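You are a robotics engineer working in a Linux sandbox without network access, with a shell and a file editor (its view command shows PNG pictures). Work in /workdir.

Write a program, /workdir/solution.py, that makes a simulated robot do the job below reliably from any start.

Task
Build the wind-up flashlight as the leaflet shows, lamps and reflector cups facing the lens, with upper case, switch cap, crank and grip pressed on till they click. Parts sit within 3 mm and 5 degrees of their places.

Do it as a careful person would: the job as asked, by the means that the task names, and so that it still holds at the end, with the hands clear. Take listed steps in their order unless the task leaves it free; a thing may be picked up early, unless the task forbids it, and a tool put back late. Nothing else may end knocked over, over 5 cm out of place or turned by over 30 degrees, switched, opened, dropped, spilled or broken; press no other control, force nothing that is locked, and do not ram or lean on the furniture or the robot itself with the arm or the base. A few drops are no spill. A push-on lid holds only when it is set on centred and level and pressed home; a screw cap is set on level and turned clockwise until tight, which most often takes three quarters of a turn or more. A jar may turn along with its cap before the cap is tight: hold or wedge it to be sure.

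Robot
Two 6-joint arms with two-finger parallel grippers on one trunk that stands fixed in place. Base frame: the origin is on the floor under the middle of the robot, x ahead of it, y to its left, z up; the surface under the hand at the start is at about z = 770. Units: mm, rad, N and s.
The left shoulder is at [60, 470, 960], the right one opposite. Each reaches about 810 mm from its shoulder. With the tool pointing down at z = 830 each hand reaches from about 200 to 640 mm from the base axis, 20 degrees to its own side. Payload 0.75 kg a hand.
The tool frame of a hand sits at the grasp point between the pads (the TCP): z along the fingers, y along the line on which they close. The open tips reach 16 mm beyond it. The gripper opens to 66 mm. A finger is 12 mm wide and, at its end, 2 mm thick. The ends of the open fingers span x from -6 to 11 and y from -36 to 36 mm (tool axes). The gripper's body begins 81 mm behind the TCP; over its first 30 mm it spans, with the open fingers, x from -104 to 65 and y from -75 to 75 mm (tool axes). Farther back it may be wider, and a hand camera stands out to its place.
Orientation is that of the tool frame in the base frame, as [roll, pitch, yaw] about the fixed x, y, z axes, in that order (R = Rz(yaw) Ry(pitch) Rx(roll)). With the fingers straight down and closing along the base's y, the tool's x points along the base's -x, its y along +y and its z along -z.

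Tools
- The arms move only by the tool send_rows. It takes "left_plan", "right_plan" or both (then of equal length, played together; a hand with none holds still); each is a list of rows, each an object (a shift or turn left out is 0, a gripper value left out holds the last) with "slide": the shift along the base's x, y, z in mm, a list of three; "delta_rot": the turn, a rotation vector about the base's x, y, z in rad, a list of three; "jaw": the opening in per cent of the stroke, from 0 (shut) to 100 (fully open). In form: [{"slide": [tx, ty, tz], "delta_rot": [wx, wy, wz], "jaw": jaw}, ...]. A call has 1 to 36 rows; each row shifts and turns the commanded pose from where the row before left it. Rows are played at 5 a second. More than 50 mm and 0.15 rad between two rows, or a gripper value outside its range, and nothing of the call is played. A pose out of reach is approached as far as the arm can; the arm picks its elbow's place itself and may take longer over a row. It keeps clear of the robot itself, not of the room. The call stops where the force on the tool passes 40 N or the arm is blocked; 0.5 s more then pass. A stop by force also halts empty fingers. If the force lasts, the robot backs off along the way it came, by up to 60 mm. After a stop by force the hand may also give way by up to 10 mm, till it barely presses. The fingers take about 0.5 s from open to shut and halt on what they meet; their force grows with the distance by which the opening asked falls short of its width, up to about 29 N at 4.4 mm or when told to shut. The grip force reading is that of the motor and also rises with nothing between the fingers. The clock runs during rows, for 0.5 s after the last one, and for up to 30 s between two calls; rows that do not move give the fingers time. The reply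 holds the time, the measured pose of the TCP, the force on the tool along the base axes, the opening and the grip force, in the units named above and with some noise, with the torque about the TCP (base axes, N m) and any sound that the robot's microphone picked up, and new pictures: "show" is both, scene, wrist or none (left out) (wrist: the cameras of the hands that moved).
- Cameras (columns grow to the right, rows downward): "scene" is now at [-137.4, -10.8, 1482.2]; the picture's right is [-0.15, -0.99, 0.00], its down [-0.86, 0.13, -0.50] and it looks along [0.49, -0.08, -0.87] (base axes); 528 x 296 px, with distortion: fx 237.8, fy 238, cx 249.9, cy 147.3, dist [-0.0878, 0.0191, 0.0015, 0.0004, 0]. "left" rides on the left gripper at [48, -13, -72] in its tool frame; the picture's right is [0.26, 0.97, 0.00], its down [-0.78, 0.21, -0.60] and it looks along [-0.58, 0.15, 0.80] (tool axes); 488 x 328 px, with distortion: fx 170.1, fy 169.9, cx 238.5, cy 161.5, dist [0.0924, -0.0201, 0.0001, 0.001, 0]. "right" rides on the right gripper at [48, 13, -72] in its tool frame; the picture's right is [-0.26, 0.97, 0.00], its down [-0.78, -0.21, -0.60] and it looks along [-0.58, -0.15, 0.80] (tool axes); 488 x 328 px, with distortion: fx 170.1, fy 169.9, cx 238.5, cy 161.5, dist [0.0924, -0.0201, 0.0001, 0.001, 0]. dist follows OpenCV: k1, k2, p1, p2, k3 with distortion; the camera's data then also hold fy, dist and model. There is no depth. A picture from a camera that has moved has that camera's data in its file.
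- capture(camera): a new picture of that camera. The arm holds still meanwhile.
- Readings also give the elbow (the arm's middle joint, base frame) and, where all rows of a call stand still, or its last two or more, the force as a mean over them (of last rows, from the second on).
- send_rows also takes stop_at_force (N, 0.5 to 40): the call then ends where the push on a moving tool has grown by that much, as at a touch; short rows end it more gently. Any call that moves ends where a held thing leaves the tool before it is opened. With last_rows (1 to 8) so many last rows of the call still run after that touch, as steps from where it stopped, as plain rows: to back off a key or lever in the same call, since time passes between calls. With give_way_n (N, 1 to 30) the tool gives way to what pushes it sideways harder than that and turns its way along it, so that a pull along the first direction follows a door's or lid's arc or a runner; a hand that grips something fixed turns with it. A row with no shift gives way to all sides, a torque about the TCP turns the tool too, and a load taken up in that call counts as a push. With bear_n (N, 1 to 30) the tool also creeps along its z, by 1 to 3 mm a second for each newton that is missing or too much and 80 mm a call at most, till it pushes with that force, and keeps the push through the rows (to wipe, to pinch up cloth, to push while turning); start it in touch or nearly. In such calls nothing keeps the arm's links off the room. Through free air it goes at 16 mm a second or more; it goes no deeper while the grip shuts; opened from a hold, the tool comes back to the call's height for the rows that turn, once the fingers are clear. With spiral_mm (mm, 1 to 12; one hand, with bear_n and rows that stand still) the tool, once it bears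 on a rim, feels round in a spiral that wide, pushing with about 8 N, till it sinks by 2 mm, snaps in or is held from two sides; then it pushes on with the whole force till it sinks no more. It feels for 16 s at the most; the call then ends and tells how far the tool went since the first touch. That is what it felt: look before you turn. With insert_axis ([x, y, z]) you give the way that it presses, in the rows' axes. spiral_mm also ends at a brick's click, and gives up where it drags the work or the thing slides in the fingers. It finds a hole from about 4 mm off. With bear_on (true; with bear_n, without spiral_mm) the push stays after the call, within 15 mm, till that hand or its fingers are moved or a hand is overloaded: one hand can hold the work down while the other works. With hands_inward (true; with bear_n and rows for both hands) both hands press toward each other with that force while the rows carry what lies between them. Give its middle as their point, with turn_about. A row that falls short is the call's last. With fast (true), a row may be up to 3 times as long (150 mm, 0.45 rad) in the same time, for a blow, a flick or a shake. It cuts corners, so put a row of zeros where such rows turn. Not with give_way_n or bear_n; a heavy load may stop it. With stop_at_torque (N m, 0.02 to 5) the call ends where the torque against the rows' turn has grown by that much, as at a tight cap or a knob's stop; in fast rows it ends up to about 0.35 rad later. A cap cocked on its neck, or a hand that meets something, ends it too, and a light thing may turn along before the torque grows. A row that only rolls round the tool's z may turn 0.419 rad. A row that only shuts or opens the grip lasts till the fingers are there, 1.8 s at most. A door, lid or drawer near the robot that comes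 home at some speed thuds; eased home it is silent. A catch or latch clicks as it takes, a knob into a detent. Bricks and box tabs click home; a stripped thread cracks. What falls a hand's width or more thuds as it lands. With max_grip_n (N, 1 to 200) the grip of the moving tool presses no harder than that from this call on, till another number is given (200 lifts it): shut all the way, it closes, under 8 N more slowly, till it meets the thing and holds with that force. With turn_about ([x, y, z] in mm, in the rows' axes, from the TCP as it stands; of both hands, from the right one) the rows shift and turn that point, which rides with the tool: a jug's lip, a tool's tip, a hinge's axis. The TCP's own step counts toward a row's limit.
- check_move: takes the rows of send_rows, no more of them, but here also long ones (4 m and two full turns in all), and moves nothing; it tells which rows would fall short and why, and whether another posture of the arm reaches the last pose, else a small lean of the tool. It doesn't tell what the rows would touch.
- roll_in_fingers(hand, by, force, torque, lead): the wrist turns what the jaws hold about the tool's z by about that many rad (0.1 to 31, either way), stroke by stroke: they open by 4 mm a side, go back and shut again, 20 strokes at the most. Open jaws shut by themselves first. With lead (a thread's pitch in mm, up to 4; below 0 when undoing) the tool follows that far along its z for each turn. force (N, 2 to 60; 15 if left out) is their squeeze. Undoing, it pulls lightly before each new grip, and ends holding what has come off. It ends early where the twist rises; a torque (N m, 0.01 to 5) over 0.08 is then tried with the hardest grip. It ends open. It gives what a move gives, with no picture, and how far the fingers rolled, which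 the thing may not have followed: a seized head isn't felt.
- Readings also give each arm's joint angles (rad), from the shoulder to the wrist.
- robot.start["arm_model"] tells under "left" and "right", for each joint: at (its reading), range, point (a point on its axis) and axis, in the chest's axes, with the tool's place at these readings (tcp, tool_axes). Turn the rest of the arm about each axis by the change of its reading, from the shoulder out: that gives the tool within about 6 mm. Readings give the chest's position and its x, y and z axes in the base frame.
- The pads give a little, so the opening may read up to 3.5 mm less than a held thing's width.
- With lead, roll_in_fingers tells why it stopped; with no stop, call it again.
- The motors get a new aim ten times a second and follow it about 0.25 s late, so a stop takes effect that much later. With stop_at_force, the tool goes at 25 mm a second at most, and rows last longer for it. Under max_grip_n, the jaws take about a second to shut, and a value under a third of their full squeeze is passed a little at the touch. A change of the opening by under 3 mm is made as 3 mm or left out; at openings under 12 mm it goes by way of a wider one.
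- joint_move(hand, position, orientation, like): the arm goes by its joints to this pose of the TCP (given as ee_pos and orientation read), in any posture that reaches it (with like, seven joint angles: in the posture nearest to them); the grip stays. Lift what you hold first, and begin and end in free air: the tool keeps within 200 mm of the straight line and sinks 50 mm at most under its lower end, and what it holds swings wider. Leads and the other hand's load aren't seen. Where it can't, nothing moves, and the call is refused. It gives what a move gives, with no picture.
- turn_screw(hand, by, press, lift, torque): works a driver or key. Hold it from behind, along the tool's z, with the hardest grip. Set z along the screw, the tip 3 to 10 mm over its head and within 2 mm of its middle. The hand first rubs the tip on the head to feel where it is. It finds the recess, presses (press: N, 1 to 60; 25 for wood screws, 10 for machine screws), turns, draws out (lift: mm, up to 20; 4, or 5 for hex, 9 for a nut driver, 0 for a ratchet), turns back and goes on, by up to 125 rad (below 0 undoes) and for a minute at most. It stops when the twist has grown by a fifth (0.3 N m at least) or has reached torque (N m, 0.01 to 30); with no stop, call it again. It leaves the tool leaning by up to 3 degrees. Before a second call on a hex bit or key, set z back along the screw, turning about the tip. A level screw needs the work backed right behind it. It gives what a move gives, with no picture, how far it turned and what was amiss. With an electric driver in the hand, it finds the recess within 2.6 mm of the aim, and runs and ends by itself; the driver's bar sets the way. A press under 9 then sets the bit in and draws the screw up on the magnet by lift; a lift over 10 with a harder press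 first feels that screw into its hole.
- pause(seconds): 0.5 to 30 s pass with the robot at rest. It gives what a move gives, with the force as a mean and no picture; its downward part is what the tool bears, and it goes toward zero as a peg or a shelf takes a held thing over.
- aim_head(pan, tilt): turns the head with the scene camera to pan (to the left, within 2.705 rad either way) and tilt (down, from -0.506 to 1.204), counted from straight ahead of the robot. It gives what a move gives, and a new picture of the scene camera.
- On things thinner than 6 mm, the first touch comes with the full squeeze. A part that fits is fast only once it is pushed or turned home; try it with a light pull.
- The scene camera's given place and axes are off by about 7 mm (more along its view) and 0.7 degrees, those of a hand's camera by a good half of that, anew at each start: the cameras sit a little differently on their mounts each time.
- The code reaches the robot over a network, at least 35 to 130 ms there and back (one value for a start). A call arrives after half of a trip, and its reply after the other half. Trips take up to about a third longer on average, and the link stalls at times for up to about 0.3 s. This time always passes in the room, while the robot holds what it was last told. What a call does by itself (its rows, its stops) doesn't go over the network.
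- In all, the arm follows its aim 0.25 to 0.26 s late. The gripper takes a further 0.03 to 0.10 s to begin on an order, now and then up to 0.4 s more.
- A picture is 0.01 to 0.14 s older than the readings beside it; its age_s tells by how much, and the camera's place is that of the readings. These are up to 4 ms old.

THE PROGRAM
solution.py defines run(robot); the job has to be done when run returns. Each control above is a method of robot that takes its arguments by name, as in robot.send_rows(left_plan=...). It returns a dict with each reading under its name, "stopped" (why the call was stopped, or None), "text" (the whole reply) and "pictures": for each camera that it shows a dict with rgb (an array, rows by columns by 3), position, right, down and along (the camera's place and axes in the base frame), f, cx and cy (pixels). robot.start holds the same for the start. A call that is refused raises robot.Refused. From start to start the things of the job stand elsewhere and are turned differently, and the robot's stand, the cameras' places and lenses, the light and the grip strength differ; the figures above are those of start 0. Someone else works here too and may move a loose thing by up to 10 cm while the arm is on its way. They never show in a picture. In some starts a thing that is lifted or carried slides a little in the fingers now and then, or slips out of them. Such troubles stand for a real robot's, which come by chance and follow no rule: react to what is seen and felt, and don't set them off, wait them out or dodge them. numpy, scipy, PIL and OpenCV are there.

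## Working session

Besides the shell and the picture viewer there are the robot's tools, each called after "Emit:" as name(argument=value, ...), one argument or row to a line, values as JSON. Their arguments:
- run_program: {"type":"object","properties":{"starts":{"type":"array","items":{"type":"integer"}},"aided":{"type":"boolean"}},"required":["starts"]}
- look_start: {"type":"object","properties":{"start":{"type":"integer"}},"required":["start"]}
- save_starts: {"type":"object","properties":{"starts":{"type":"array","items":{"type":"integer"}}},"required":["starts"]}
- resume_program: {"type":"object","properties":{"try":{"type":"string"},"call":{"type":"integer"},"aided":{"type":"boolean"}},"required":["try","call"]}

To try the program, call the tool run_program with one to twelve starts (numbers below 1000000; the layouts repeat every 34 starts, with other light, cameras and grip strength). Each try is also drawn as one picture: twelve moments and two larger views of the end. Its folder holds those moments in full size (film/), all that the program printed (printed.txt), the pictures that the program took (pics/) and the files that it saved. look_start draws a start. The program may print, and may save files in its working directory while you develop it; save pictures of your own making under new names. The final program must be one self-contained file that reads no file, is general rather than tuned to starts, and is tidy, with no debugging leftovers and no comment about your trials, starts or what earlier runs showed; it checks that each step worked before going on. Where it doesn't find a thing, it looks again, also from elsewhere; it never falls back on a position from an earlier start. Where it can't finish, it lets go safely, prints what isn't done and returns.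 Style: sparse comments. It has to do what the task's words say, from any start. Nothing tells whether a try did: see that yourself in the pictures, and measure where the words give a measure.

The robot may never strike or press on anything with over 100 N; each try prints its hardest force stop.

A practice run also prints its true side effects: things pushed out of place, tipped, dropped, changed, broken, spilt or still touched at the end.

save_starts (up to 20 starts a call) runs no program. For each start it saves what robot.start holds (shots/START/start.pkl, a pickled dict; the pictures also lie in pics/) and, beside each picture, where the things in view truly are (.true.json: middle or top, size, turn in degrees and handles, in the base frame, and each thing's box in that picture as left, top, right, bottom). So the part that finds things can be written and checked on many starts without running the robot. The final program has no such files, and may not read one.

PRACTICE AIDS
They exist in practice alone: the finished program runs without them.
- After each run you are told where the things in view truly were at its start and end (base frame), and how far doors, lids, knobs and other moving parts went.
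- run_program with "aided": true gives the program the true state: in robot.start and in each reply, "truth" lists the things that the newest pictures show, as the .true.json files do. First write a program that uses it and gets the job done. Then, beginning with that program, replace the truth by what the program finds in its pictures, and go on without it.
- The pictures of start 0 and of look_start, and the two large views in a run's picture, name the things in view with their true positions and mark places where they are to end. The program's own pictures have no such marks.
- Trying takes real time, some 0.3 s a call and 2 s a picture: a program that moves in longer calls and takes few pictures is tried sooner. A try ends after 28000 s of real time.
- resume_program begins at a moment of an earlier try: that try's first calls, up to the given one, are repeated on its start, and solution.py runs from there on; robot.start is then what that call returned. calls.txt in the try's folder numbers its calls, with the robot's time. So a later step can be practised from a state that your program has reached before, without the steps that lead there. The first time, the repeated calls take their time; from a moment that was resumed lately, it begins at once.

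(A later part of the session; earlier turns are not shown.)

```bash
cd /workdir; cat src/d_models.py src/e_kinematics.py
```

```text
# ---------------------------------------------------------------- the hand and the bench

def fingers(width):
    sections = [(16, -4.4, 5.3, 0, 1.5), (-6, -12.4, 9.4, 2.2, 11.9), (-40, -24.9, 17.5, 5.6, 23.1),
                (-44, -25, 24, 6, 25), (-70, -25, 27, 8, 28)]
    return [dict(stuff=FINGER, corners=np.array([[s[1 + i], side * (width / 2 + s[3 + j]), s[0]]
                                                 for s in pair for j in (0, 1) for i in (0, 1)]))
            for pair in zip(sections, sections[1:]) for side in (-1, 1)]


def skin(pieces, step):
    """Points all over the faces of blocks."""
    points = []
    for a, b, c, d in np.array([p['corners'] for p in pieces])[:, BLOCK_FACES].reshape(-1, 4, 3):
        u, v = (np.linspace(0, 1, int(max(norm(e), norm(f)) / step) + 2) for e, f in ((b - a, c - d), (d - a, c - b)))
        u, v = (w.reshape(-1, 1) for w in np.meshgrid(u, v))
        points.append((a + u * (b - a)) * (1 - v) + (d + u * (c - d)) * v)
    return np.unique(np.vstack(points).round(1), axis=0)


TIPS = np.vstack([skin(fingers(0)[1:2], 4.0), skin(fingers(0)[3:8:2], 18.0)])
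BODY = skin([box((-30, 40), (-62, 62), (-70, -112), VOID), box((20, 65), (-30, 30), (-70, -112), VOID),
             box((-104, 0), (-24, 24), (-108, -152), VOID), box((-35, 35), (-35, 35), (-112, -230), VOID)], 32.0)


def finger_points(width):
    one = TIPS + [0, width / 2, 0]
    return np.vstack([one, one * [1, -1, 1]])


# The bench has its origin under the middle of the lower case, on the mat; x points to the lens.
MAT_X, MAT_Y, MAT_THICK, TABLE_EDGE, TABLE_Z = (-279.5, 279.5), (-170, 49.5), 9.0, -190.0, 770.0
FLOOR, WALL = 3.5, 19.7
POSTS = [(-32, 17.1, 24.2), (-8, 21.8, 28.7), (18.1, 26.3, 33.1)]
HOLDERS = 135, 195


def lower_case():
    pieces = [box((-75, 75), (-28, 28), (0, FLOOR), ORANGE), box((-75, -72), (-28, 28), (0, WALL), ORANGE),
              rod(14.2, (FLOOR, 8.3), ORANGE, (-52, 0), 12.4)]
    for s in (-1, 1):
        pieces += [box((-75, 75), (s * 28, s * 25), (0, WALL), ORANGE), rod(9.5, (FLOOR, 8.3), ORANGE, (34.1, s * 15.2), 7.9)]
        pieces += [box(x, (s * 20.7, s * 27), (FLOOR, 17.6), ORANGE) for x in ((46.3, 48.3), (52.3, 54.3), (67.3, 69.2), (73.2, 75))]
    for x, shoulder_z, top in POSTS:
        pieces += [rod(3.5, (FLOOR, shoulder_z), ORANGE, (x, 0)), rod(1.3, (shoulder_z, top), STEEL, (x, 0))]
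    return pieces


def fixtures():
    pieces = [box(MAT_X, MAT_Y, (-MAT_THICK, 0), MAT), box((138.5, 146.5), (-122, -98), (0, 7.8), WOOD)]
    for s in (-1, 1):
        pieces += [box((s * 75.9, s * 83.8), (-36.8, 36.8), (0, 6.3), WOOD)]
        pieces += [box((s * 20, s * 83.8), (t * 28.9, t * 36.8), (0, 6.3), WOOD) for t in (-1, 1)]
        pieces += [box((x + s * 1.9, x + s * 7), (-20, 20), (0, 8.5), WOOD) for x in HOLDERS]
    return pieces


FIXTURES, BENCH = Shape(fixtures(), 3.0), Shape(fixtures() + lower_case(), 3.0)
TABLE_TOP = Shape([box((-900, 900), (-300, 600), (-40, -MAT_THICK), TABLE)], 1000)
I4 = np.eye(4)
BATTERY_BOX = Shape([box((-48, 48), (-38, 38), (-MAT_THICK, 35), VOID)], 1000)
KEEP_OUT = [(BATTERY_BOX, frame(rot(EZ * 9 * DEG), (205, 138, 0))), (BATTERY_BOX, frame(rot(EZ * -5 * DEG), (350, 122, 0))),
            (Shape([box((-535, -376), (-178, -102), (-MAT_THICK, 48), VOID)], 1000), I4)]


# ---------------------------------------------------------------- the parts

def hold(at, width, cost=0.0, across=EY, pitch=(-60, 60), depth=3):
    """A family of grasps round a point: the fingers close along across and come in at any pitch about it."""
    poses = []
    for a in np.arange(pitch[0], pitch[1] + 1, 7.5) * DEG:
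        z = rot(unit(across) * a) @ -(EY if across[2] else EZ)
        for y in unit(across), -unit(across):
            R = np.c_[np.cross(y, z), y, z]
            poses.append((frame(R, at - R @ (PAD - EZ * depth)), width, cost))
    return poses


class Kind:
    """A sort of part, with its origin under its middle as built and x toward the lens.

    entry: how far above its seat it begins to engage; give: how far its seat yields to a push;
    ups: what points up when it rests on a flat top; flips: axes of half turns that make no difference;
    wrong: the axis of a half turn that looks much the same but is wrong; plain: the support of a sure fit."""

    def __init__(self, colour, pieces, holds, entry, ups, spins=False, flips=(), wrong=None, clicks=False, give=0.0):
        self.colour, self.entry, self.spins, self.wrong, self.clicks, self.give = colour, entry, spins, wrong, clicks, give
        self.shape, self.ups = Shape(pieces, 1.5), unit(ups)
        self.plain = {MIRROR: 0.32, STEEL: 0.21, GREY: 0.24, WHITE: 0.26, GLASS: 0.33, BLACK: 0.18}.get(colour, 0.15)
        low, high = self.shape.points.min(0), self.shape.points.max(0)
        self.middle, self.size = (low + high) / 2, high - low
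        self.radius = np.linalg.norm(self.shape.points - self.middle, axis=1).max()
        self.top = EZ * (100 - self.shape.cast(np.array([0, 2.0, 100]), -EZ[None])[0][0])
        flips = [I4] + [self.half_turn(axis) for axis in flips]
        self.turns = np.array([F @ turn(EZ * a) for F in flips for a in np.arange(0, 360, 10 if spins else 360) * DEG])
        holds = [h for h in sum(holds, []) if self.shape.distance(apply(h[0], finger_points(h[1] + 3))).min() > 1.2]
        self.grasps, self.widths, self.costs = (np.array([h[k] for h in holds]) for k in range(3))

    def half_turn(self, axis):
        return shift(*self.middle) @ turn(axis * np.pi) @ shift(*-self.middle)


def gear(colour, radius, hub, height):
    pieces = [rod(radius, (0, 3.3), colour, bore=1.6), rod(hub, (3.3, height), colour, bore=1.6 * (colour != RED))]
    holds = [hold((0, 0, z), 2 * hub, cost) for z, cost in ((min(height - 4.5, 13), 0), (height - 2, 0.7))]
    holds.append(hold((0, 0, 1.6), 2 * radius, 3, pitch=(-180, 175)))
    return Kind(colour, pieces, holds, 7.5, [EZ, -EZ, (3.3 - height, 0, hub - radius)], spins=True)


def plate(colour, half, pieces, **more):
    holds = [hold((0, 0, z), 48, cost, pitch=(-90, 90)) for z, cost in ((25, 0.6), (28, 1.0))]
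    holds += [hold((0, y, z), 2 * half, cost + abs(y) / 30, EX, (-67.5, 67.5)) for y in (-14, 0, 14) for z, cost in ((24, 0), (28, 0.5))]
    holds.append(hold((0, 0, 15.5), 31, 1.0, EZ, ANY))
    pieces = [box((-half, half), (-24, 24), (0, 31), colour)] + pieces
    return Kind(colour, pieces, holds, 16.5, [EZ, EX, -EX, EY], **more)


def peg(colour, pieces, width, heights, entry, **more):
    holds = [hold((0, 0, z), width, cost, pitch=pitch) for z, cost, pitch in heights]
    return Kind(colour, pieces, holds, entry, [EZ, EX, -EZ], spins=True, **more)


PAD = np.array([0.45, 0, 16])
LAMPS, SIDEWAYS = (-15, 0, 15), np.c_[EY, EZ, EX]
ABOVE, BELOW, ANY = (-90, 90), (90, 270), (-180, 175)
DYNAMO = Kind(STEEL, [rod(12, (0, 13), STEEL), rod(4.3, (13, 24), BRASS)],
              [hold((0, 0, 10), 24, 0, pitch=ANY), hold((0, 0, 12), 24, 0.6), hold((0, 0, 18.5), 8.6, 0.5), hold((0, 0, 21), 8.6, 1)],
              5.1, [EZ, EX], spins=True)
CELL = peg(GREEN, [rod(7.5, (0, 21), GREEN)], 15, [(15, 0, ABOVE), (17.5, 0.4, ABOVE), (20, 1.2, ABOVE)], 5.1, flips=[EY])
BOARD = plate(GREEN, 1.5, [box((1.5, 1.7), (y - 3.3, y + 3.3), (12.2, 18.8), YELLOW) for y in LAMPS], flips=[EX], wrong=EZ)
LENS = plate(GLASS, 1.5, [], flips=[EX, EY, EZ])
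REFLECTOR = plate(MIRROR, 6, [rod(r, (s * 6, s * 6.05), HOLE, (y, 15.5), axes=SIDEWAYS)
                             for y in LAMPS for s, r in ((-1, 2.9), (1, 7))], flips=[EX], wrong=EZ)
LOWER_CASE = Kind(ORANGE, lower_case(), [], 0, [EZ])
UPPER_CASE = Kind(BLACK, [box((-75, 75), (-28, 28), (16.2, 19.2), BLACK), box((-75, -72), (-28, 28), (0, 18.2), BLACK),
                          rod(6.25, (19.2, 19.25), HOLE, (18, 0)), rod(2, (19.2, 25.5), STEEL, (52, 0))]
                  + [box((-75, 75), (s * 28, s * 25), (0, 18.2), BLACK) for s in (-1, 1)],
                  [hold((x, 0, 11), 56, (x / 35) ** 2) for x in (-40, -20, 0, 20, 40)], 16, [EZ, -EZ], wrong=EZ, clicks=True)
CAP = peg(CYAN, [rod(7, (0, 9), CYAN), rod(2.8, (-0.05, 0), HOLE)], 14,
          [(5.5, 0, ABOVE), (7.5, 0.4, ABOVE), (3.5, 0, BELOW), (1.5, 0.4, BELOW)], 6.2, wrong=EX, clicks=True)
GRIP = peg(BLACK, [rod(7.3, (0, 15.7), BLACK), rod(5.8, (15.7, 18), BLACK)], 14.6,
           [(9.5, 0, ANY), (12, 0.3, ABOVE)], 8.6, wrong=EX, clicks=True, give=4.5)
CRANK = Kind(GREY, [rod(8.8, (0, 14.4), GREY, bore=4.9), rod(8.8, (12.4, 14.4), GREY),
                    box((-57.6, -6), (-4.3, 4.3), (7.8, 13.4), GREY), rod(2, (13.4, 22), STEEL, (-52.5, 0))],
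             [hold((0, 0, 9), 17.6, abs(a) / 60, rot(EZ * a * DEG) @ EY, ANY) for a in (-35, -18, 0, 18, 35)]
             + [hold((-52.5, 0.4 * s, 18.6), 4, 2, EX, sorted((45 * s, 53 * s)), 0) for s in (-1, 1)]
             + [hold((0, 0, 1), 17.6, 2, EX, BELOW), hold((-20, 0, 10.6), 5.6, 0.3, EZ, ANY)],
             9, [(0.16, 0, 1), (0.078, 1, 0), (0.078, -1, 0), (-0.127, 0, -1)], clicks=True)

# The leaflet's steps: each part, and its place on the part that bears it.
STEPS = [('dynamo', DYNAMO, 'lower case', (-52, 0, FLOOR)),
         ('first cell', CELL, 'lower case', (34.1, 15.2, FLOOR)),
         ('second cell', CELL, 'lower case', (34.1, -15.2, FLOOR)),
         ('small gear', gear(WHITE, 15.8, 5.8, 18), 'lower case', (-32, 0, 17.1)),
         ('middle gear', gear(YELLOW, 17.8, 5.8, 14), 'lower case', (-8, 0, 21.8)),
         ('drive gear', gear(RED, 19.6, 4.5, 25.5), 'lower case', (18.1, 0, 26.3)),
         ('lamp board', BOARD, 'lower case', (50.3, 0, FLOOR)),
         ('reflector', REFLECTOR, 'lower case', (60.8, 0, FLOOR)),
         ('lens', LENS, 'lower case', (71.25, 0, FLOOR)),
         ('upper case', UPPER_CASE, 'lower case', (0, 0, 20)),
         ('switch cap', CAP, 'upper case', (52, 0, 19.3)),
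         ('crank', CRANK, 'drive gear', (0, 0, 17)),
         ('grip', GRIP, 'crank', (-52.5, 0, 13.7))]
EASIEST_TO_TELL = ['upper case', 'drive gear', 'middle gear', 'first cell', 'second cell', 'switch cap', 'small gear',
                   'lamp board', 'crank', 'grip', 'dynamo', 'lens', 'reflector']


# ---------------------------------------------------------------- kinematics

JOINTS = [0, 1, 3, 4, 5, 6]
LOWEST = np.array([-3.05, -1.81, 0.035, -3.05, -1.83, -3.05])
HIGHEST = np.array([3.05, 1.22, 3.10, 3.05, 2.19, 3.05])
ELBOW, FOREARM, HAND = np.array([59.6, 0, 300]), 300.0, 199.8
UPPER, KINK = norm(ELBOW), np.arctan2(ELBOW[0], ELBOW[2])
DOWN = np.diag([-1.0, 1, -1])


def shoulder(side):
    return np.array([60.0, -470 * side, 960])


def chain(side, q):
    """The frames of the six joints and of the tool, and the Jacobian. side: 1 right, -1 left."""
    axes = [EZ * side, EY, EY, EZ * side, EY, EZ * side]
    T, frames = shift(*shoulder(side)), []
    for axis, a, link in zip(axes, q, (0, ELBOW, 0, EZ * FOREARM, 0, EZ * HAND)):
        frames.append(T @ turn(axis * a))
        T = frames[-1] @ frame(None, link)
    frames = np.array(frames + [T])
    axes = np.einsum('nij,nj->ni', frames[:6, :3, :3], axes)
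    return frames, np.c_[np.cross(axes, T[:3, 3] - frames[:6, :3, 3]), axes].T


def forward(side, q):
    return chain(side, q)[0][6]


def backward(side, T):
    """Joint angles for one or many tool poses, and the distances from the shoulder to the wrist."""
    R = T[..., :3, :3]
    w = T[..., :3, 3] - HAND * R[..., 2] - shoulder(side)
    waist, out, far = np.arctan2(w[..., 1], w[..., 0]), np.hypot(w[..., 0], w[..., 1]), np.linalg.norm(w, axis=-1)
    span, line = np.minimum(far, 600), np.arctan2(out, w[..., 2])
    a, b = (line + s * np.arccos(np.clip((near ** 2 + span ** 2 - other ** 2) / (2 * near * span), -1, 1))
            for s, near, other in ((-1, UPPER, FOREARM), (1, FOREARM, UPPER)))
    c, s, cb, sb = np.cos(waist), np.sin(waist), np.cos(b), np.sin(b)
    M = np.moveaxis(np.array([[c * cb, s * cb, -sb], [-s, c, 0 * c], [c * sb, s * sb, cb]]), (0, 1), (-2, -1)) @ R
    q = [side * waist, a - KINK, b - a + KINK, side * np.arctan2(M[..., 1, 2], M[..., 0, 2]),
         np.arccos(np.clip(M[..., 2, 2], -1, 1)), side * np.arctan2(M[..., 2, 1], -M[..., 2, 0])]
    return np.stack(q, -1), far


def read_joints(name, reply):
    """The coarse joint readings, refined by the finer reading of the tool's place."""
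    side = 1 if name == 'right' else -1
    q = np.array(reply[name + '_joint angles'])[JOINTS]
    frames, J = chain(side, q)
    T = frame(Rotation.from_euler('xyz', reply[name + '_orientation']).as_matrix(), reply[name + '_ee_pos'])
    w = np.repeat([0.07, 0.0012], 3) ** -2.0
    return q + np.linalg.solve(J.T @ (w[:, None] * J) + np.eye(6) / 0.0005 ** 2, J.T @ (w * gap(T, frames[6])))


class Calibration:
    """What the readings of one arm miss, learnt from its pictures of the bench by a Kalman filter."""
    OFFSET, LOCAL, FLANGE, BASE = slice(0, 6), slice(6, 12), slice(12, 18), slice(18, 21)
    SIGMA = np.r_[0.02, 0.015, 0.015, [0.035] * 3, [0.001] * 3, [0.002] * 3, [0.5] * 3, [0.004] * 3, 12, 12, 1]

    def __init__(self, side):
        self.side, self.error, self.doubt = side, np.zeros(21), np.diag(self.SIGMA ** 2)
        self.error[self.FLANGE][:3] = 3.4, 0, -1.0
        self.last, self.room = None, I4

    def flange(self):
        return nudge(np.eye(4), self.error[self.FLANGE])

    def tool(self, q, about=None):
        """The true pose of the tool over the bench at readings q; with about, also how that point moves with the errors."""
        e = self.error
        frames, J = chain(self.side, q + e[self.OFFSET] + e[self.LOCAL])
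        T = self.room @ shift(*e[self.BASE]) @ frames[6] @ self.flange()
        if about is None:
            return T
        H = np.c_[J, J, np.kron(np.eye(2), frames[6, :3, :3]), np.eye(6, 3)]
        H[:3] += np.cross(H[3:].T, apply(inv(self.room), about) - frames[6, :3, 3] - e[self.BASE]).T
        return T, np.kron(np.eye(2), self.room[:3, :3]) @ H

    def rough_joints(self, T):
        q, far = backward(self.side, shift(*-self.error[self.BASE]) @ inv(self.room) @ T @ inv(self.flange()))
        return q - self.error[self.OFFSET], far

    def joints(self, T):
        q = self.rough_joints(T)[0]
        for _ in range(3):
            q = q + wrap(self.rough_joints(T)[0] - self.rough_joints(self.tool(q))[0])
        return q

    def expect(self, q, about):
        """The tool's pose at q and its covariance about a point. Local errors fade as the joints move."""
        if self.last is not None:
            keep = np.ones(21)
            keep[self.LOCAL] = np.exp(-np.abs(q - self.last) / 0.3 - norm(q - self.last) / 0.8 - 0.02)
            self.error *= keep
            self.doubt = self.doubt * np.outer(keep, keep) + np.diag((1 - keep ** 2) * self.SIGMA ** 2)
        self.last = q
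        T, H = self.tool(q, about)
        return T, H @ self.doubt @ H.T + np.diag([0.15] * 3 + [0.001] * 3) ** 2

    def learn(self, q, about, T, doubt):
        """Takes in the tool's pose T at q with its covariance, as found by a fit that began with expect()."""
        for turn_no in range(2):
            guess, H = self.tool(q, about)
            if not turn_no:
                before = H @ self.doubt @ H.T + np.diag([0.15] * 3 + [0.001] * 3) ** 2
                gain = self.doubt @ H.T @ np.linalg.inv(before)
            lever = shift(*apply(inv(T), about))
            self.error = self.error + gain @ gap(T @ lever, guess @ lever)
        self.doubt = self.doubt - gain @ (before - doubt) @ gain.T
```

```bash
cd /workdir; cat src/f_arm.py src/g_plan.py
```

```text
# ---------------------------------------------------------------- one arm

class Trouble(Exception):
    """A step that did not work."""


class Slack:
    """How far each joint's command leads it within its friction band, tracked by a particle filter."""
    BAND = np.array([3, 14, 8, 3, 4, 3]) * 1e-3

    def __init__(self, n=400):
        self.random = np.random.default_rng(1)
        self.band = self.BAND[:, None] * np.exp(0.3 * self.random.normal(size=(6, n)))
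        self.forget()

    def forget(self):
        self.lead = self.band * self.random.uniform(-1, 1, self.band.shape)

    def follow(self, ordered, moved, seconds, noise, free):
        """Updates the particles after a move. When the tool is not free, the lead beyond the band is a push."""
        shape = self.band.shape
        lead = self.lead + ordered[:, None] + noise @ self.random.normal(size=(noise.shape[1], shape[1]))
        if not free:
            self.lead = lead - moved[:, None]
            return
        held = np.clip(lead, -self.band, self.band) * np.exp(-seconds / 17)
        off = (lead - held - moved[:, None]) / (0.0006 + 0.05 * np.abs(moved[:, None]))
        weight = np.cumsum((1 + off ** 2 / 4) ** -2.5, 1)
        picks = np.array([np.searchsorted(w, (np.arange(shape[1]) + 0.5) / shape[1] * w[-1]) for w in weight])
        self.lead = np.take_along_axis(held, picks, 1)
        usual = self.BAND[:, None]
        band = np.take_along_axis(self.band, picks, 1)
        self.band = usual * (band / usual) ** 0.995 * np.exp(0.025 * self.random.normal(size=shape))

    def best_shift(self, to_joints, to_miss, miss):
        """The shift of the command that is likeliest to remove a miss."""
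        band, lead = self.band[:, ::8], self.lead[:, ::8]
        best = np.linalg.solve(to_miss @ to_joints, miss)
        for width in 5.0, 2.5, 1.2, 0.6, 0.3, 0.15:
            shifts = best + width * np.r_[np.zeros((1, 3)), self.random.normal(size=(150, 3))]
            ahead = lead + (shifts @ to_joints.T)[..., None]
            gain = to_miss @ (ahead - 0.95 * np.clip(ahead, -band, band))
            cost = ((gain.mean(2) - miss) ** 2 + 0.4 * gain.var(2)).sum(1) + 0.004 * (shifts ** 2).sum(1)
            best = shifts[cost.argmin()]
        return best


def straight(start, end):
    """Poses along a straight move that slows down at its end."""
    d = gap(end, start)
    size = max(norm(d[:3]) / 12, norm(d[3:]) / 0.08)
    n = int(size) + 2 if size > 0.05 else 0
    return [nudge(start, d * (1 - (1 - (k + 1) / n) ** 1.6)) for k in range(n)]


class Arm:
    STIFFNESS = np.array([43, 265, 227, 10, 37, 10]) * 1e3

    def __init__(self, robot, name):
        self.robot, self.name, self.side = robot, name, 1 if name == 'right' else -1
        self.calibration, self.slack = Calibration(self.side), Slack()
        self.gains, self.snaps = np.ones(3), 0
        self.read(robot.start)
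        self.mount = inv(forward(self.side, self.q) @ self.calibration.flange()) @ View(robot.start['pictures'][name]).pose

    def read(self, reply):
        self.reply, self.time = reply, reply['time']
        self.q = read_joints(self.name, reply)
        self.width, self.force = reply[self.name + '_width'], reply[self.name + '_contact_force'][2]
        self.snaps += any(line.startswith('heard') and 'snap' in line for line in reply['text'].splitlines())

    @property
    def pose(self):
        return self.calibration.tool(self.q)

    def sag(self, q):
        return chain(self.side, q)[1][2] * [0, 4.2e-5, 2.5e-5, 0, 0, 0]

    def aim(self, aims, **options):
        """Moves the joints' commands from the first of aims through the others."""
        poses = [forward(self.side, q + self.sag(q)) for q in aims]
        return self.send(list(map(gap, poses[1:], poses)), aims[-1] - aims[0], **options)

    def send(self, steps, ordered=np.zeros(6), jaw=None, free=True, **options):
        """Plays steps (shift and turn) that change the joints' commands by ordered."""
        rows = []
        for d in steps:
            n = int(max(norm(d[:3]) / 48, norm(d[3:]) / 0.145)) + 1
            rows += [dict(slide=(d[:3] / n).tolist(), delta_rot=(d[3:] / n).tolist()) for _ in range(n)]
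        if jaw is not None:
            rows[0]['jaw'] = float(np.clip(jaw / 0.66, 0, 100))
        q, then = self.q, self.time
        for k in range(0, len(rows), 36):
            try:
                self.read(self.robot.send_rows(**{self.name + '_plan': rows[k:k + 36]}, **options))
            except self.robot.Refused as refusal:
                raise Trouble(refusal)
            stopped = self.reply['stopped']
            if stopped or 'out of reach' in self.reply['text']:
                self.slack.forget()
                if stopped and 'now the measured one' in stopped:
                    self.slack.lead[:] = -self.sag(self.q)[:, None]
                if stopped and free:
                    raise Trouble(stopped)
                return
        rough = np.linalg.pinv(chain(self.side, self.q)[1])[:, 3:] * 0.004 * np.any(np.array(steps)[:, 3:])
        noise = np.c_[np.diag(0.0005 * np.any(steps) + 0.004 * np.abs(ordered)), rough]
        self.slack.follow(ordered, self.q - q, min(self.time - then - 0.2 * len(rows), 20), noise, free)

    def follow(self, path, **options):
        """Goes along joint angles, taking up the slack wherever a joint turns round."""
        path = np.vstack([self.q, path])
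        band, leads = self.slack.band.mean(1), [self.slack.lead.mean(1)]
        for step in np.diff(path, axis=0):
            leads.append(np.clip(leads[-1] + 6 * step, -0.9 * band, 0.9 * band))
        self.aim(path + leads, **options)

    def to_joints(self):
        return np.linalg.pinv(chain(self.side, self.q + self.slack.lead.mean(1))[1])[:, :3]

    def slide(self, shifts, **options):
        """Pure shifts of the command; they are carried out more finely than turns."""
        return self.send([np.r_[d, 0, 0, 0] for d in shifts], self.to_joints() @ np.sum(shifts, 0), **options)

    def line(self, T, **options):
        self.follow([self.calibration.joints(S) for S in straight(self.pose, T) or [T]], **options)

    def step(self, point, goal, weights=(1, 1, 0.5), **options):
        """One fine step that brings a point of the tool to a goal."""
        here = apply(self.pose, point)
        W = np.diag(weights)
        J = self.calibration.tool(self.q, here)[1][:3, :6]
        d = self.slack.best_shift(self.to_joints(), W @ J, W @ (goal - here))
        return self.slide([0.75 * d, 0.25 * d] if norm(d) > 3 else [d], **options)

    def settle(self, point, goal, tolerance=0.35, tries=6):
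        for _ in range(tries):
            if norm((goal - apply(self.pose, point)) * [1, 1, 0.4]) < tolerance:
                return
            self.step(point, goal)
        if norm((goal - apply(self.pose, point)) * [1, 1, 0.4]) > 2.5:
            raise Trouble('the hand does not get there')

    def lower(self, point, goal, depth):
        """Lowers a point of the tool over a goal until it is down to depth or blocked; returns its height."""
        heights, stalls = [apply(self.pose, point)[2] - goal[2]], 0
        while heights[-1] > depth + 0.4 and stalls < 2 and self.force < 12 and len(heights) < 25:
            self.step(point, goal + EZ * max(heights[-1] - 2.2, depth - 0.6), free=False)
            heights.append(apply(self.pose, point)[2] - goal[2])
            stalls = stalls + 1 if heights[-2] - heights[-1] < 0.3 else 0
        return heights[-1]

    def rise(self, height):
        start = apply(self.pose, PAD)
        for z in np.linspace(0, 1, int(height / 5) + 2)[1:] ** 1.3 * height:
            self.step(PAD, start + EZ * z, free=z > 4)

    def travel(self, T, lift, jaw=None):
        """A move by the joints, raised wherever lift(pose) asks for it."""
        joints, tool = self.calibration.joints, self.calibration.tool
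        start, end = (shift(z=lift(S)) @ S for S in (self.pose, T))
        q0, q1 = joints(start), joints(end)
        poses = [tool(q0 + (q1 - q0) * t) for t in np.linspace(0, 1, 13)]
        n = int(sum(max(norm(d[:3]) / 30, norm(d[3:]) / 0.1) for d in map(gap, poses[1:], poses))) + 3
        t = np.arange(1, n) / n
        poses = [tool(q0 + (q1 - q0) * k) for k in 0.35 * t + 0.65 * t * t * (3 - 2 * t)]
        lifts = np.array([lift(S) for S in poses])
        poses = [shift(z=(lifts - 8 * np.abs(np.arange(n - 1) - k)).max()) @ S for k, S in enumerate(poses)]
        self.follow([joints(S) for S in straight(self.pose, start) + poses + [end] + straight(end, T)], jaw=jaw)

    def lead_to(self, lead):
        self.aim(self.q + np.r_[np.linspace(self.slack.lead.mean(1), lead, 4), [lead] * 2], free=False)

    def bear(self, point, force):
        """Loads the joints so that a point of the tool, which is in touch, pushes down with a force."""
        upward = self.calibration.tool(self.q, apply(self.pose, point))[1][2, :6]
        self.lead_to(self.slack.lead.mean(1) - upward * np.clip(force - self.force, -20, 6) / self.STIFFNESS)

    def push(self, point, limit, floor):
        """Pushes down ever harder, up to a snap, a force or a height, and eases off again."""
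        snaps = self.snaps
        for force in np.minimum(np.arange(5, limit + 8, 3.5), limit):
            self.bear(point, force)
            if self.snaps > snaps or self.reply['stopped'] or apply(self.pose, point)[2] < floor:
                break
        for _ in range(5):
            if self.force > 5:
                self.bear(point, self.force / 2)

    def feel_round(self):
        self.send(np.zeros((2, 6)), free=False, bear_n=4, spiral_mm=3, insert_axis=[0, 0, -1])
        self.slack.lead[:] = 0

    def grip(self, width, **options):
        self.send(np.zeros((3, 6)), jaw=width, free=False, **options)

    def shot(self, free=True):
        self.send(np.zeros((1, 6)), show='wrist', free=free)
        return self.reply['pictures'][self.name], self.q, self.width

    def view(self, picture, q, width):
        view = View(picture, self.gains)
        view.pose = self.calibration.tool(q) @ self.mount
        view.bodies = [(Shape(fingers(width), 50), inv(self.mount))]
        return view

    def find_fingers(self, shots):
        """Colour gains and the camera's true place on the hand, from shots with open fingers."""
        pictures, q, _ = zip(*shots)
        self.gains = np.median([g for g in map(white_balance, pictures) if g is not None], 0)
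        given = [inv(forward(self.side, a)) @ View(p).pose for p, a in zip(pictures, q)]
        view = View({**pictures[0], 'rgb': np.mean([p['rgb'] for p in pictures], 0)}, self.gains)
        view.pose = inv(self.calibration.flange()) @ nudge(given[0], np.mean([gap(T, given[0]) for T in given], 0))
        fit = hunt([view], Shape(fingers(self.width)[:4]), np.eye(4), spread(3.5, 0.5), tries=24)
        self.mount = inv(fit.T) @ view.pose
        return fit.score


# ---------------------------------------------------------------- room to move

def ground(X):
    on_mat = (X[..., 0] > MAT_X[0]) & (X[..., 0] < MAT_X[1]) & (X[..., 1] > MAT_Y[0]) & (X[..., 1] < MAT_Y[1])
    return np.where(on_mat, 0.0, -MAT_THICK)


def corners_of(piece):
    if 'corners' in piece:
        return piece['corners']
    a = np.arange(24) * np.pi / 12
    ring = np.c_[np.cos(a), np.sin(a), 0 * a] * piece['radius']
    return np.vstack([ring + EZ * piece['half'], ring - EZ * piece['half']]) @ piece['axes'].T + piece['centre']


class Terrain:
    """The height of whatever stands on the bench, as seen from above, widened by several margins."""
    CORNER, SIZE, MARGINS = np.array([-560, -360]), (1120, 660), np.array([0, 1, 2, 3, 5, 8, 13, 20])

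    def __init__(self, bodies):
        y, x = np.mgrid[:self.SIZE[1], :self.SIZE[0]] + self.CORNER[::-1, None, None]
        leaflet = np.where(x < 130, 80 + np.clip(x + 100, 0, 200) / 25, 150)
        height = np.float32(np.maximum((y - leaflet) / 0.7, 0) - MAT_THICK)
        for X in (apply(T, corners_of(piece)) for shape, T in bodies + KEEP_OUT for piece in shape.pieces):
            low = np.clip(np.floor(X[:, :2].min(0)).astype(int) - self.CORNER, 0, None)
            patch = height[low[1]:low[1] + int(np.ptp(X[:, 1])) + 2, low[0]:low[0] + int(np.ptp(X[:, 0])) + 2]
            cells = np.dstack(np.mgrid[:patch.shape[0], :patch.shape[1]][::-1]) + low + self.CORNER
            hull = cv2.convexHull(X[:, :2].astype(np.float32))[:, 0]
            inward = (np.roll(hull, -1, 0) - hull) @ [[0, 1], [-1, 0]]
            covered = (cells @ inward.T >= (hull * inward).sum(1)).all(-1)
            patch[covered] = np.maximum(patch[covered], X[:, 2].max())
        self.heights = np.stack([cv2.dilate(height, cv2.getStructuringElement(cv2.MORPH_ELLIPSE if r < 10 else cv2.MORPH_RECT, (2 * r + 1,) * 2))
                                 for r in self.MARGINS], -1)

    def at(self, X):
        i = np.clip(np.rint(X[..., :2] - self.CORNER), 0, np.subtract(self.SIZE, 1)).astype(int)
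        return self.heights[i[..., 1], i[..., 0]]

    def clearance(self, poses, points):
        """For each pose, the least distance of the points from the terrain; below 0 inside it."""
        result = []
        for T in np.array_split(poses.astype(np.float32), len(poses) // 300 + 1):
            X = points.astype(np.float32) @ T[:, :3, :3].transpose(0, 2, 1) + T[:, None, :3, 3]
            result.append(np.minimum((X[..., 2:] - self.at(X)).min(1), self.MARGINS + 0.5).max(1))
        return np.concatenate(result)

    def crowding(self, poses, width):
        """A cost for how near the fingers and the gripper come to anything."""
        tips, body = self.clearance(poses, finger_points(width)), self.clearance(poses, BODY)
        cost = (np.maximum(3 - tips, 0) / 1.5) ** 2 + (np.maximum(18 - body, 0) / 8) ** 2
        return np.where((tips > 0.4) & (body > 6), cost, np.inf)

    def lift(self, T, points):
        """How far a pose must rise to pass well over everything, parts that were moved unseen too."""
        X = apply(T, points)
        return max(0.0, (np.maximum(self.at(X)[:, -1], 28) + 16 - X[:, 2]).max())

    def free_spots(self, radius, count=9):
        """Places on the mat with the most room round them, well apart."""
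        y, x = np.mgrid[:self.SIZE[1], :self.SIZE[0]] + self.CORNER[::-1, None, None]
        on_mat = cv2.distanceTransform((ground(np.dstack([x, y])) == 0).astype(np.uint8), cv2.DIST_L2, 3)
        room = np.minimum(cv2.distanceTransform((self.heights[..., 0] < 0.1).astype(np.uint8), cv2.DIST_L2, 3), on_mat + 15)
        spots = []
        while len(spots) < count and room.max() > radius:
            j, i = np.unravel_index(room.argmax(), room.shape)
            spots.append(self.CORNER + (i, j))
            cv2.circle(room, (int(i), int(j)), 55, 0, -1)
        return spots


def deck_room(poses):
    """How far the hand, taken as a few balls, is from the robot's own deck, for tool poses in the base frame."""
    balls = np.array([[0, 45, -87, 52], [0, -45, -87, 52], [-130, 0, -94, 10], [62, 0, -96, 20], [0, 0, -187, 60], [3, 0, -30, 71]])
    out, up = (poses[..., k, :3] @ balls[:, :3].T + poses[..., k, 3:] - edge for k, edge in ((0, 160), (2, 827)))
    return (np.hypot(np.maximum(out, 0), np.maximum(up, 0)) - balls[:, 3]).min(-1)


def strain(arm, poses):
    """A cost for tool poses: lean, stretch, nearness to the deck and to the joints' limits; infinite out of reach."""
    q, far = arm.calibration.rough_joints(poses)
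    lean = np.arccos(np.clip(-poses[..., 2, 2], -1, 1))
    spare = np.minimum(q - LOWEST, HIGHEST - q).min(-1)
    cost = (lean / 0.65) ** 2 + (np.maximum(far - 570, 0) / 16) ** 2 + 0.4 * q[..., 3] ** 2 + 0.03 * q[..., 5] ** 2
    cost += (np.maximum(0.6 - q[..., 4], 0) / 0.25) ** 2 + (np.maximum(0.25 - spare, 0) / 0.15) ** 2
    room = deck_room(inv(arm.calibration.room) @ poses)
    cost += (np.maximum(25 - room, 0) / 7) ** 2 + (np.maximum(0.07 - spare, 0) / 0.015) ** 2
    return np.where((far < 598) & (far > 220) & (room > 6) & (spare > 0.01) & (q[..., 4] > 0.22) & (lean < 1.2), cost, np.inf)


def tool_turns(leans):
    """Tool orientations with every heading, leaning all ways by the given degrees."""
    around = np.arange(24) * np.pi / 12
    tilts = [np.eye(3)] + [rot(lean * DEG * np.array([np.cos(a), np.sin(a), 0])) for lean in leans for a in around[::2]]
    return np.array([frame(tilt @ rot(EZ * a) @ DOWN) for tilt in tilts for a in around])


LOOKOUTS = tool_turns((12, 24, 36, 48))


def cheapest(poses, cost, extra, batch=60):
    """The pose of least cost, where the dear extra cost is reckoned only as far as needed."""
    order = np.argsort(cost)
    best, total = None, np.inf
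    for k in range(0, len(order), batch):
        some = order[k:k + batch]
        if cost[some[0]] >= total:
            break
        sums = cost[some] + extra(poses[some])
        if sums.min() < total:
            best, total = poses[some[sums.argmin()]], sums.min()
    return best, total


def lookout(arm, terrain, target, distance, wish, spare=20.0):
    """A tool pose from which the open hand's camera sees the target from about the wished direction."""
    poses, costs = [], []
    for aside in 16, 4, -8:
        ray = arm.mount[:3, :3] @ rot(EX * aside * DEG) @ EZ
        ray = unit(ray * [1, 0, 1] - arm.mount[1, 3] / distance * EY)
        for far in 1, 1.2:
            T = LOOKOUTS.copy()
            T[:, :3, 3] = target - T[:, :3, :3] @ (arm.mount[:3, 3] + distance * far * ray)
            off = np.arccos(np.clip(-T[:, :3, :3] @ ray @ unit(wish), -1, 1))
            way = np.abs(arm.calibration.rough_joints(T)[0] - arm.q).max(1)
            poses.append(T)
            costs.append(0.5 * strain(arm, T) + (off / 0.3) ** 2 + 0.2 * way + 4 * (far - 1))
    points = np.vstack([finger_points(66)[::9], BODY])
    lower = shift(z=15 - spare)
    return cheapest(np.vstack(poses), np.concatenate(costs), lambda T: np.where(terrain.clearance(lower @ T, points) > 14, 0, np.inf))


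# ---------------------------------------------------------------- planning grasps

PICK_PLAY, SEAT_PLAY, REGRASP = 6.0, 2.5, 3.0


class Stop:
    """A place for a part, with what it costs each arm to hold it there by each grasp.

    options: pairs of a pose that will do and its cost; play: how far the fingers open there."""

    def __init__(self, arms, kind, options, play):
        self.kind, self.play, self.checked = kind, play, False
        self.places = np.vstack([T @ kind.turns for T, _ in options])
        extra = np.repeat([cost for _, cost in options], len(kind.turns))
        z, y = (self.places[:, 2, :3] @ kind.grasps[:, :3, k].T for k in (2, 1))
        self.turn, self.grasp = np.nonzero((z < -0.36) & (np.abs(y) < 0.4))
        poses = self.poses()
        corners = np.array([[65, 0, -70], [-104, 0, -108], [5.3, 0, 16], [-4.4, 0, 16]])
        low = poses[:, 2, :3] @ corners.T + poses[:, 2, 3:] - ground(poses[:, None, :3, 3])
        cost = (poses[:, 2, 1] / 0.15) ** 2 + extra[self.turn] + np.where((low > [0, 0, 0.4, 0.4]).all(1), 0, np.inf)
        self.costs = np.array([strain(arm, poses) + cost for arm in arms])
        self.keep(np.isfinite(self.costs).any(0))

    def poses(self):
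        return self.places[self.turn] @ self.kind.grasps[self.grasp]

    def keep(self, mask):
        self.turn, self.grasp, self.costs = self.turn[mask], self.grasp[mask], self.costs[:, mask]
        self.least = np.full((len(self.costs), len(self.kind.grasps)), np.inf)
        for least, cost in zip(self.least, self.costs):
            np.minimum.at(least, self.grasp, cost)

    def check(self, terrain):
        poses, widths = self.poses(), self.kind.widths[self.grasp]
        for width in set(widths):
            self.costs[:, widths == width] += terrain.crowding(poses[widths == width], min(width + self.play, 66))
        self.keep(np.isfinite(self.costs).any(0))
        self.checked = True

    def best(self, arm, grasp):
        """The part's pose, of all that look alike, in which this arm best holds it by this grasp."""
        return self.places[self.turn[np.where(self.grasp == grasp, self.costs[arm], np.inf).argmin()]]


def steady(kind, T):
    """Whether a part will not tip over, and a large one is the right way up."""
    X = apply(T, kind.shape.points)
    footing = min(cv2.minAreaRect(X[:, :2].astype(np.float32))[1])
    return footing > 0.3 * np.ptp(X[:, 2]) and (T[2, 2] > 0.9 or kind.radius < 50)


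def resting_places(kind, terrain):
    """Poses in which a part can be put down on the mat, with their costs."""
    places = []
    for spot in terrain.free_spots(np.sort(kind.size)[1] / 2 + 14):
        for up in kind.ups:
            for R in headings(kind, up, np.pi / 6):
                T = set_down(kind, R, spot)
                X = apply(T, kind.shape.points[::5])
                if ground(X).min() == 0 and terrain.at(X)[:, 5].max() < 0.1 and steady(kind, T):
                    places.append((T, 0.5 * (kind.spins and abs(up[2]) < 0.9)))
    return places


def seats(part):
    """Where to let a part go, with the costs: one that does not click may slide down the last bit by itself."""
    return [(part.seat, 0)] + [(shift(z=0.55 * part.kind.entry) @ part.seat, 1.5)] * (not part.kind.clicks)


def best_place(arm, kind, H, options, terrain, width):
    """The best of the poses on offer for a part that sits at H in the hand, or None."""
    poses = np.vstack([T @ kind.turns for T, _ in options]) @ inv(H)
    cost = strain(arm, poses) + (poses[:, 2, 1] / 0.15) ** 2 + np.repeat([extra for _, extra in options], len(kind.turns))
    cost += 0.3 * np.abs(arm.calibration.rough_joints(poses)[0] - arm.q).max(1)
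    tool = cheapest(poses, cost, lambda T: terrain.crowding(T, width))[0]
    return None if tool is None else tool @ H


def route(stops, terrain, grasp_costs):
    """The cheapest chain of moves from the first stop to the second: its cost and its first move."""
    while True:
        least = np.array([s.least for s in stops]).reshape(len(stops), -1)
        flat = grasp_costs.ravel()
        total, chains = np.where(np.arange(len(stops)) == 0, 0, np.inf), [[] for _ in stops]
        for _ in range(4):
            holding = total[:, None] + least + flat
            source = holding.argmin(0)
            placed = holding.min(0) + least + REGRASP
            before = list(chains)
            for k in np.flatnonzero(placed.min(1) < total - 1e-6):
                g = placed[k].argmin()
                total[k], chains[k] = placed[k, g], before[source[g]] + [(g, k)]
        fresh = [stops[k] for _, k in chains[1] if not stops[k].checked]
        if not fresh:
            break
        for stop in fresh:
            stop.check(terrain)
    if not chains[1]:
        return np.inf, None
    g, k = chains[1][0]
    arm, grasp = divmod(g, stops[0].least.shape[1])
    return total[1] - REGRASP, (arm, grasp, stops[0].best(arm, grasp), stops[k].best(arm, grasp), k == 1)


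def plan(arms, part, goals, terrain):
    """The next move of a part to one of goals, or None: arm, grasp, its pose now and after, and whether that is the goal."""
    stops = [Stop(arms, part.kind, [(part.pose, 0)], PICK_PLAY), Stop(arms, part.kind, goals, SEAT_PLAY)]
    for stop in stops:
        stop.check(terrain)
    costs = part.kind.costs + part.dislike
    cost, move = route(stops, terrain, costs)
    if cost > REGRASP + 1.5:
        stops += [Stop(arms, part.kind, [place], PICK_PLAY) for place in resting_places(part.kind, terrain)]
        move = route(stops, terrain, costs)[1]
    return move


def plan_stroke(arms, crank, angles, terrain):
    """An arm, a grasp on the hub and the crank's level poses for as much of one of the turns as one grasp allows."""
    kind, options = crank.kind, []
    grasps = np.flatnonzero((kind.widths > 17) & (kind.grasps[:, 2, 2] < -0.5))
    start = frame(rot(EZ * heading(crank.pose)), crank.seat[:3, 3])
    for whole in angles:
        for count in range(1, 2 + int(abs(whole) / 0.7)):
            path = np.array([start @ turn(EZ * a) for a in np.linspace(0, whole / count, 3 + int(abs(whole / count) / 0.2))])
            poses = np.r_[[crank.pose], path][None] @ kind.grasps[grasps, None]
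            for k, arm in enumerate(arms):
                jump = np.abs(np.diff(arm.calibration.rough_joints(poses)[0], axis=1)).max((1, 2))
                costs = np.where(jump < 0.7, strain(arm, poses).max(1), np.inf) + (kind.costs + crank.dislike[k])[grasps] + 2 * count
                options += [(cost, k, g, path) for cost, g in zip(costs, grasps) if cost < np.inf]
    for _, k, g, path in sorted(options, key=lambda option: option[0])[:300]:
        if terrain.crowding(np.r_[[crank.pose], path] @ kind.grasps[g], kind.widths[g] + PICK_PLAY).max() < 2:
            return k, g, path
    raise Trouble('there is no room to turn the crank')
```

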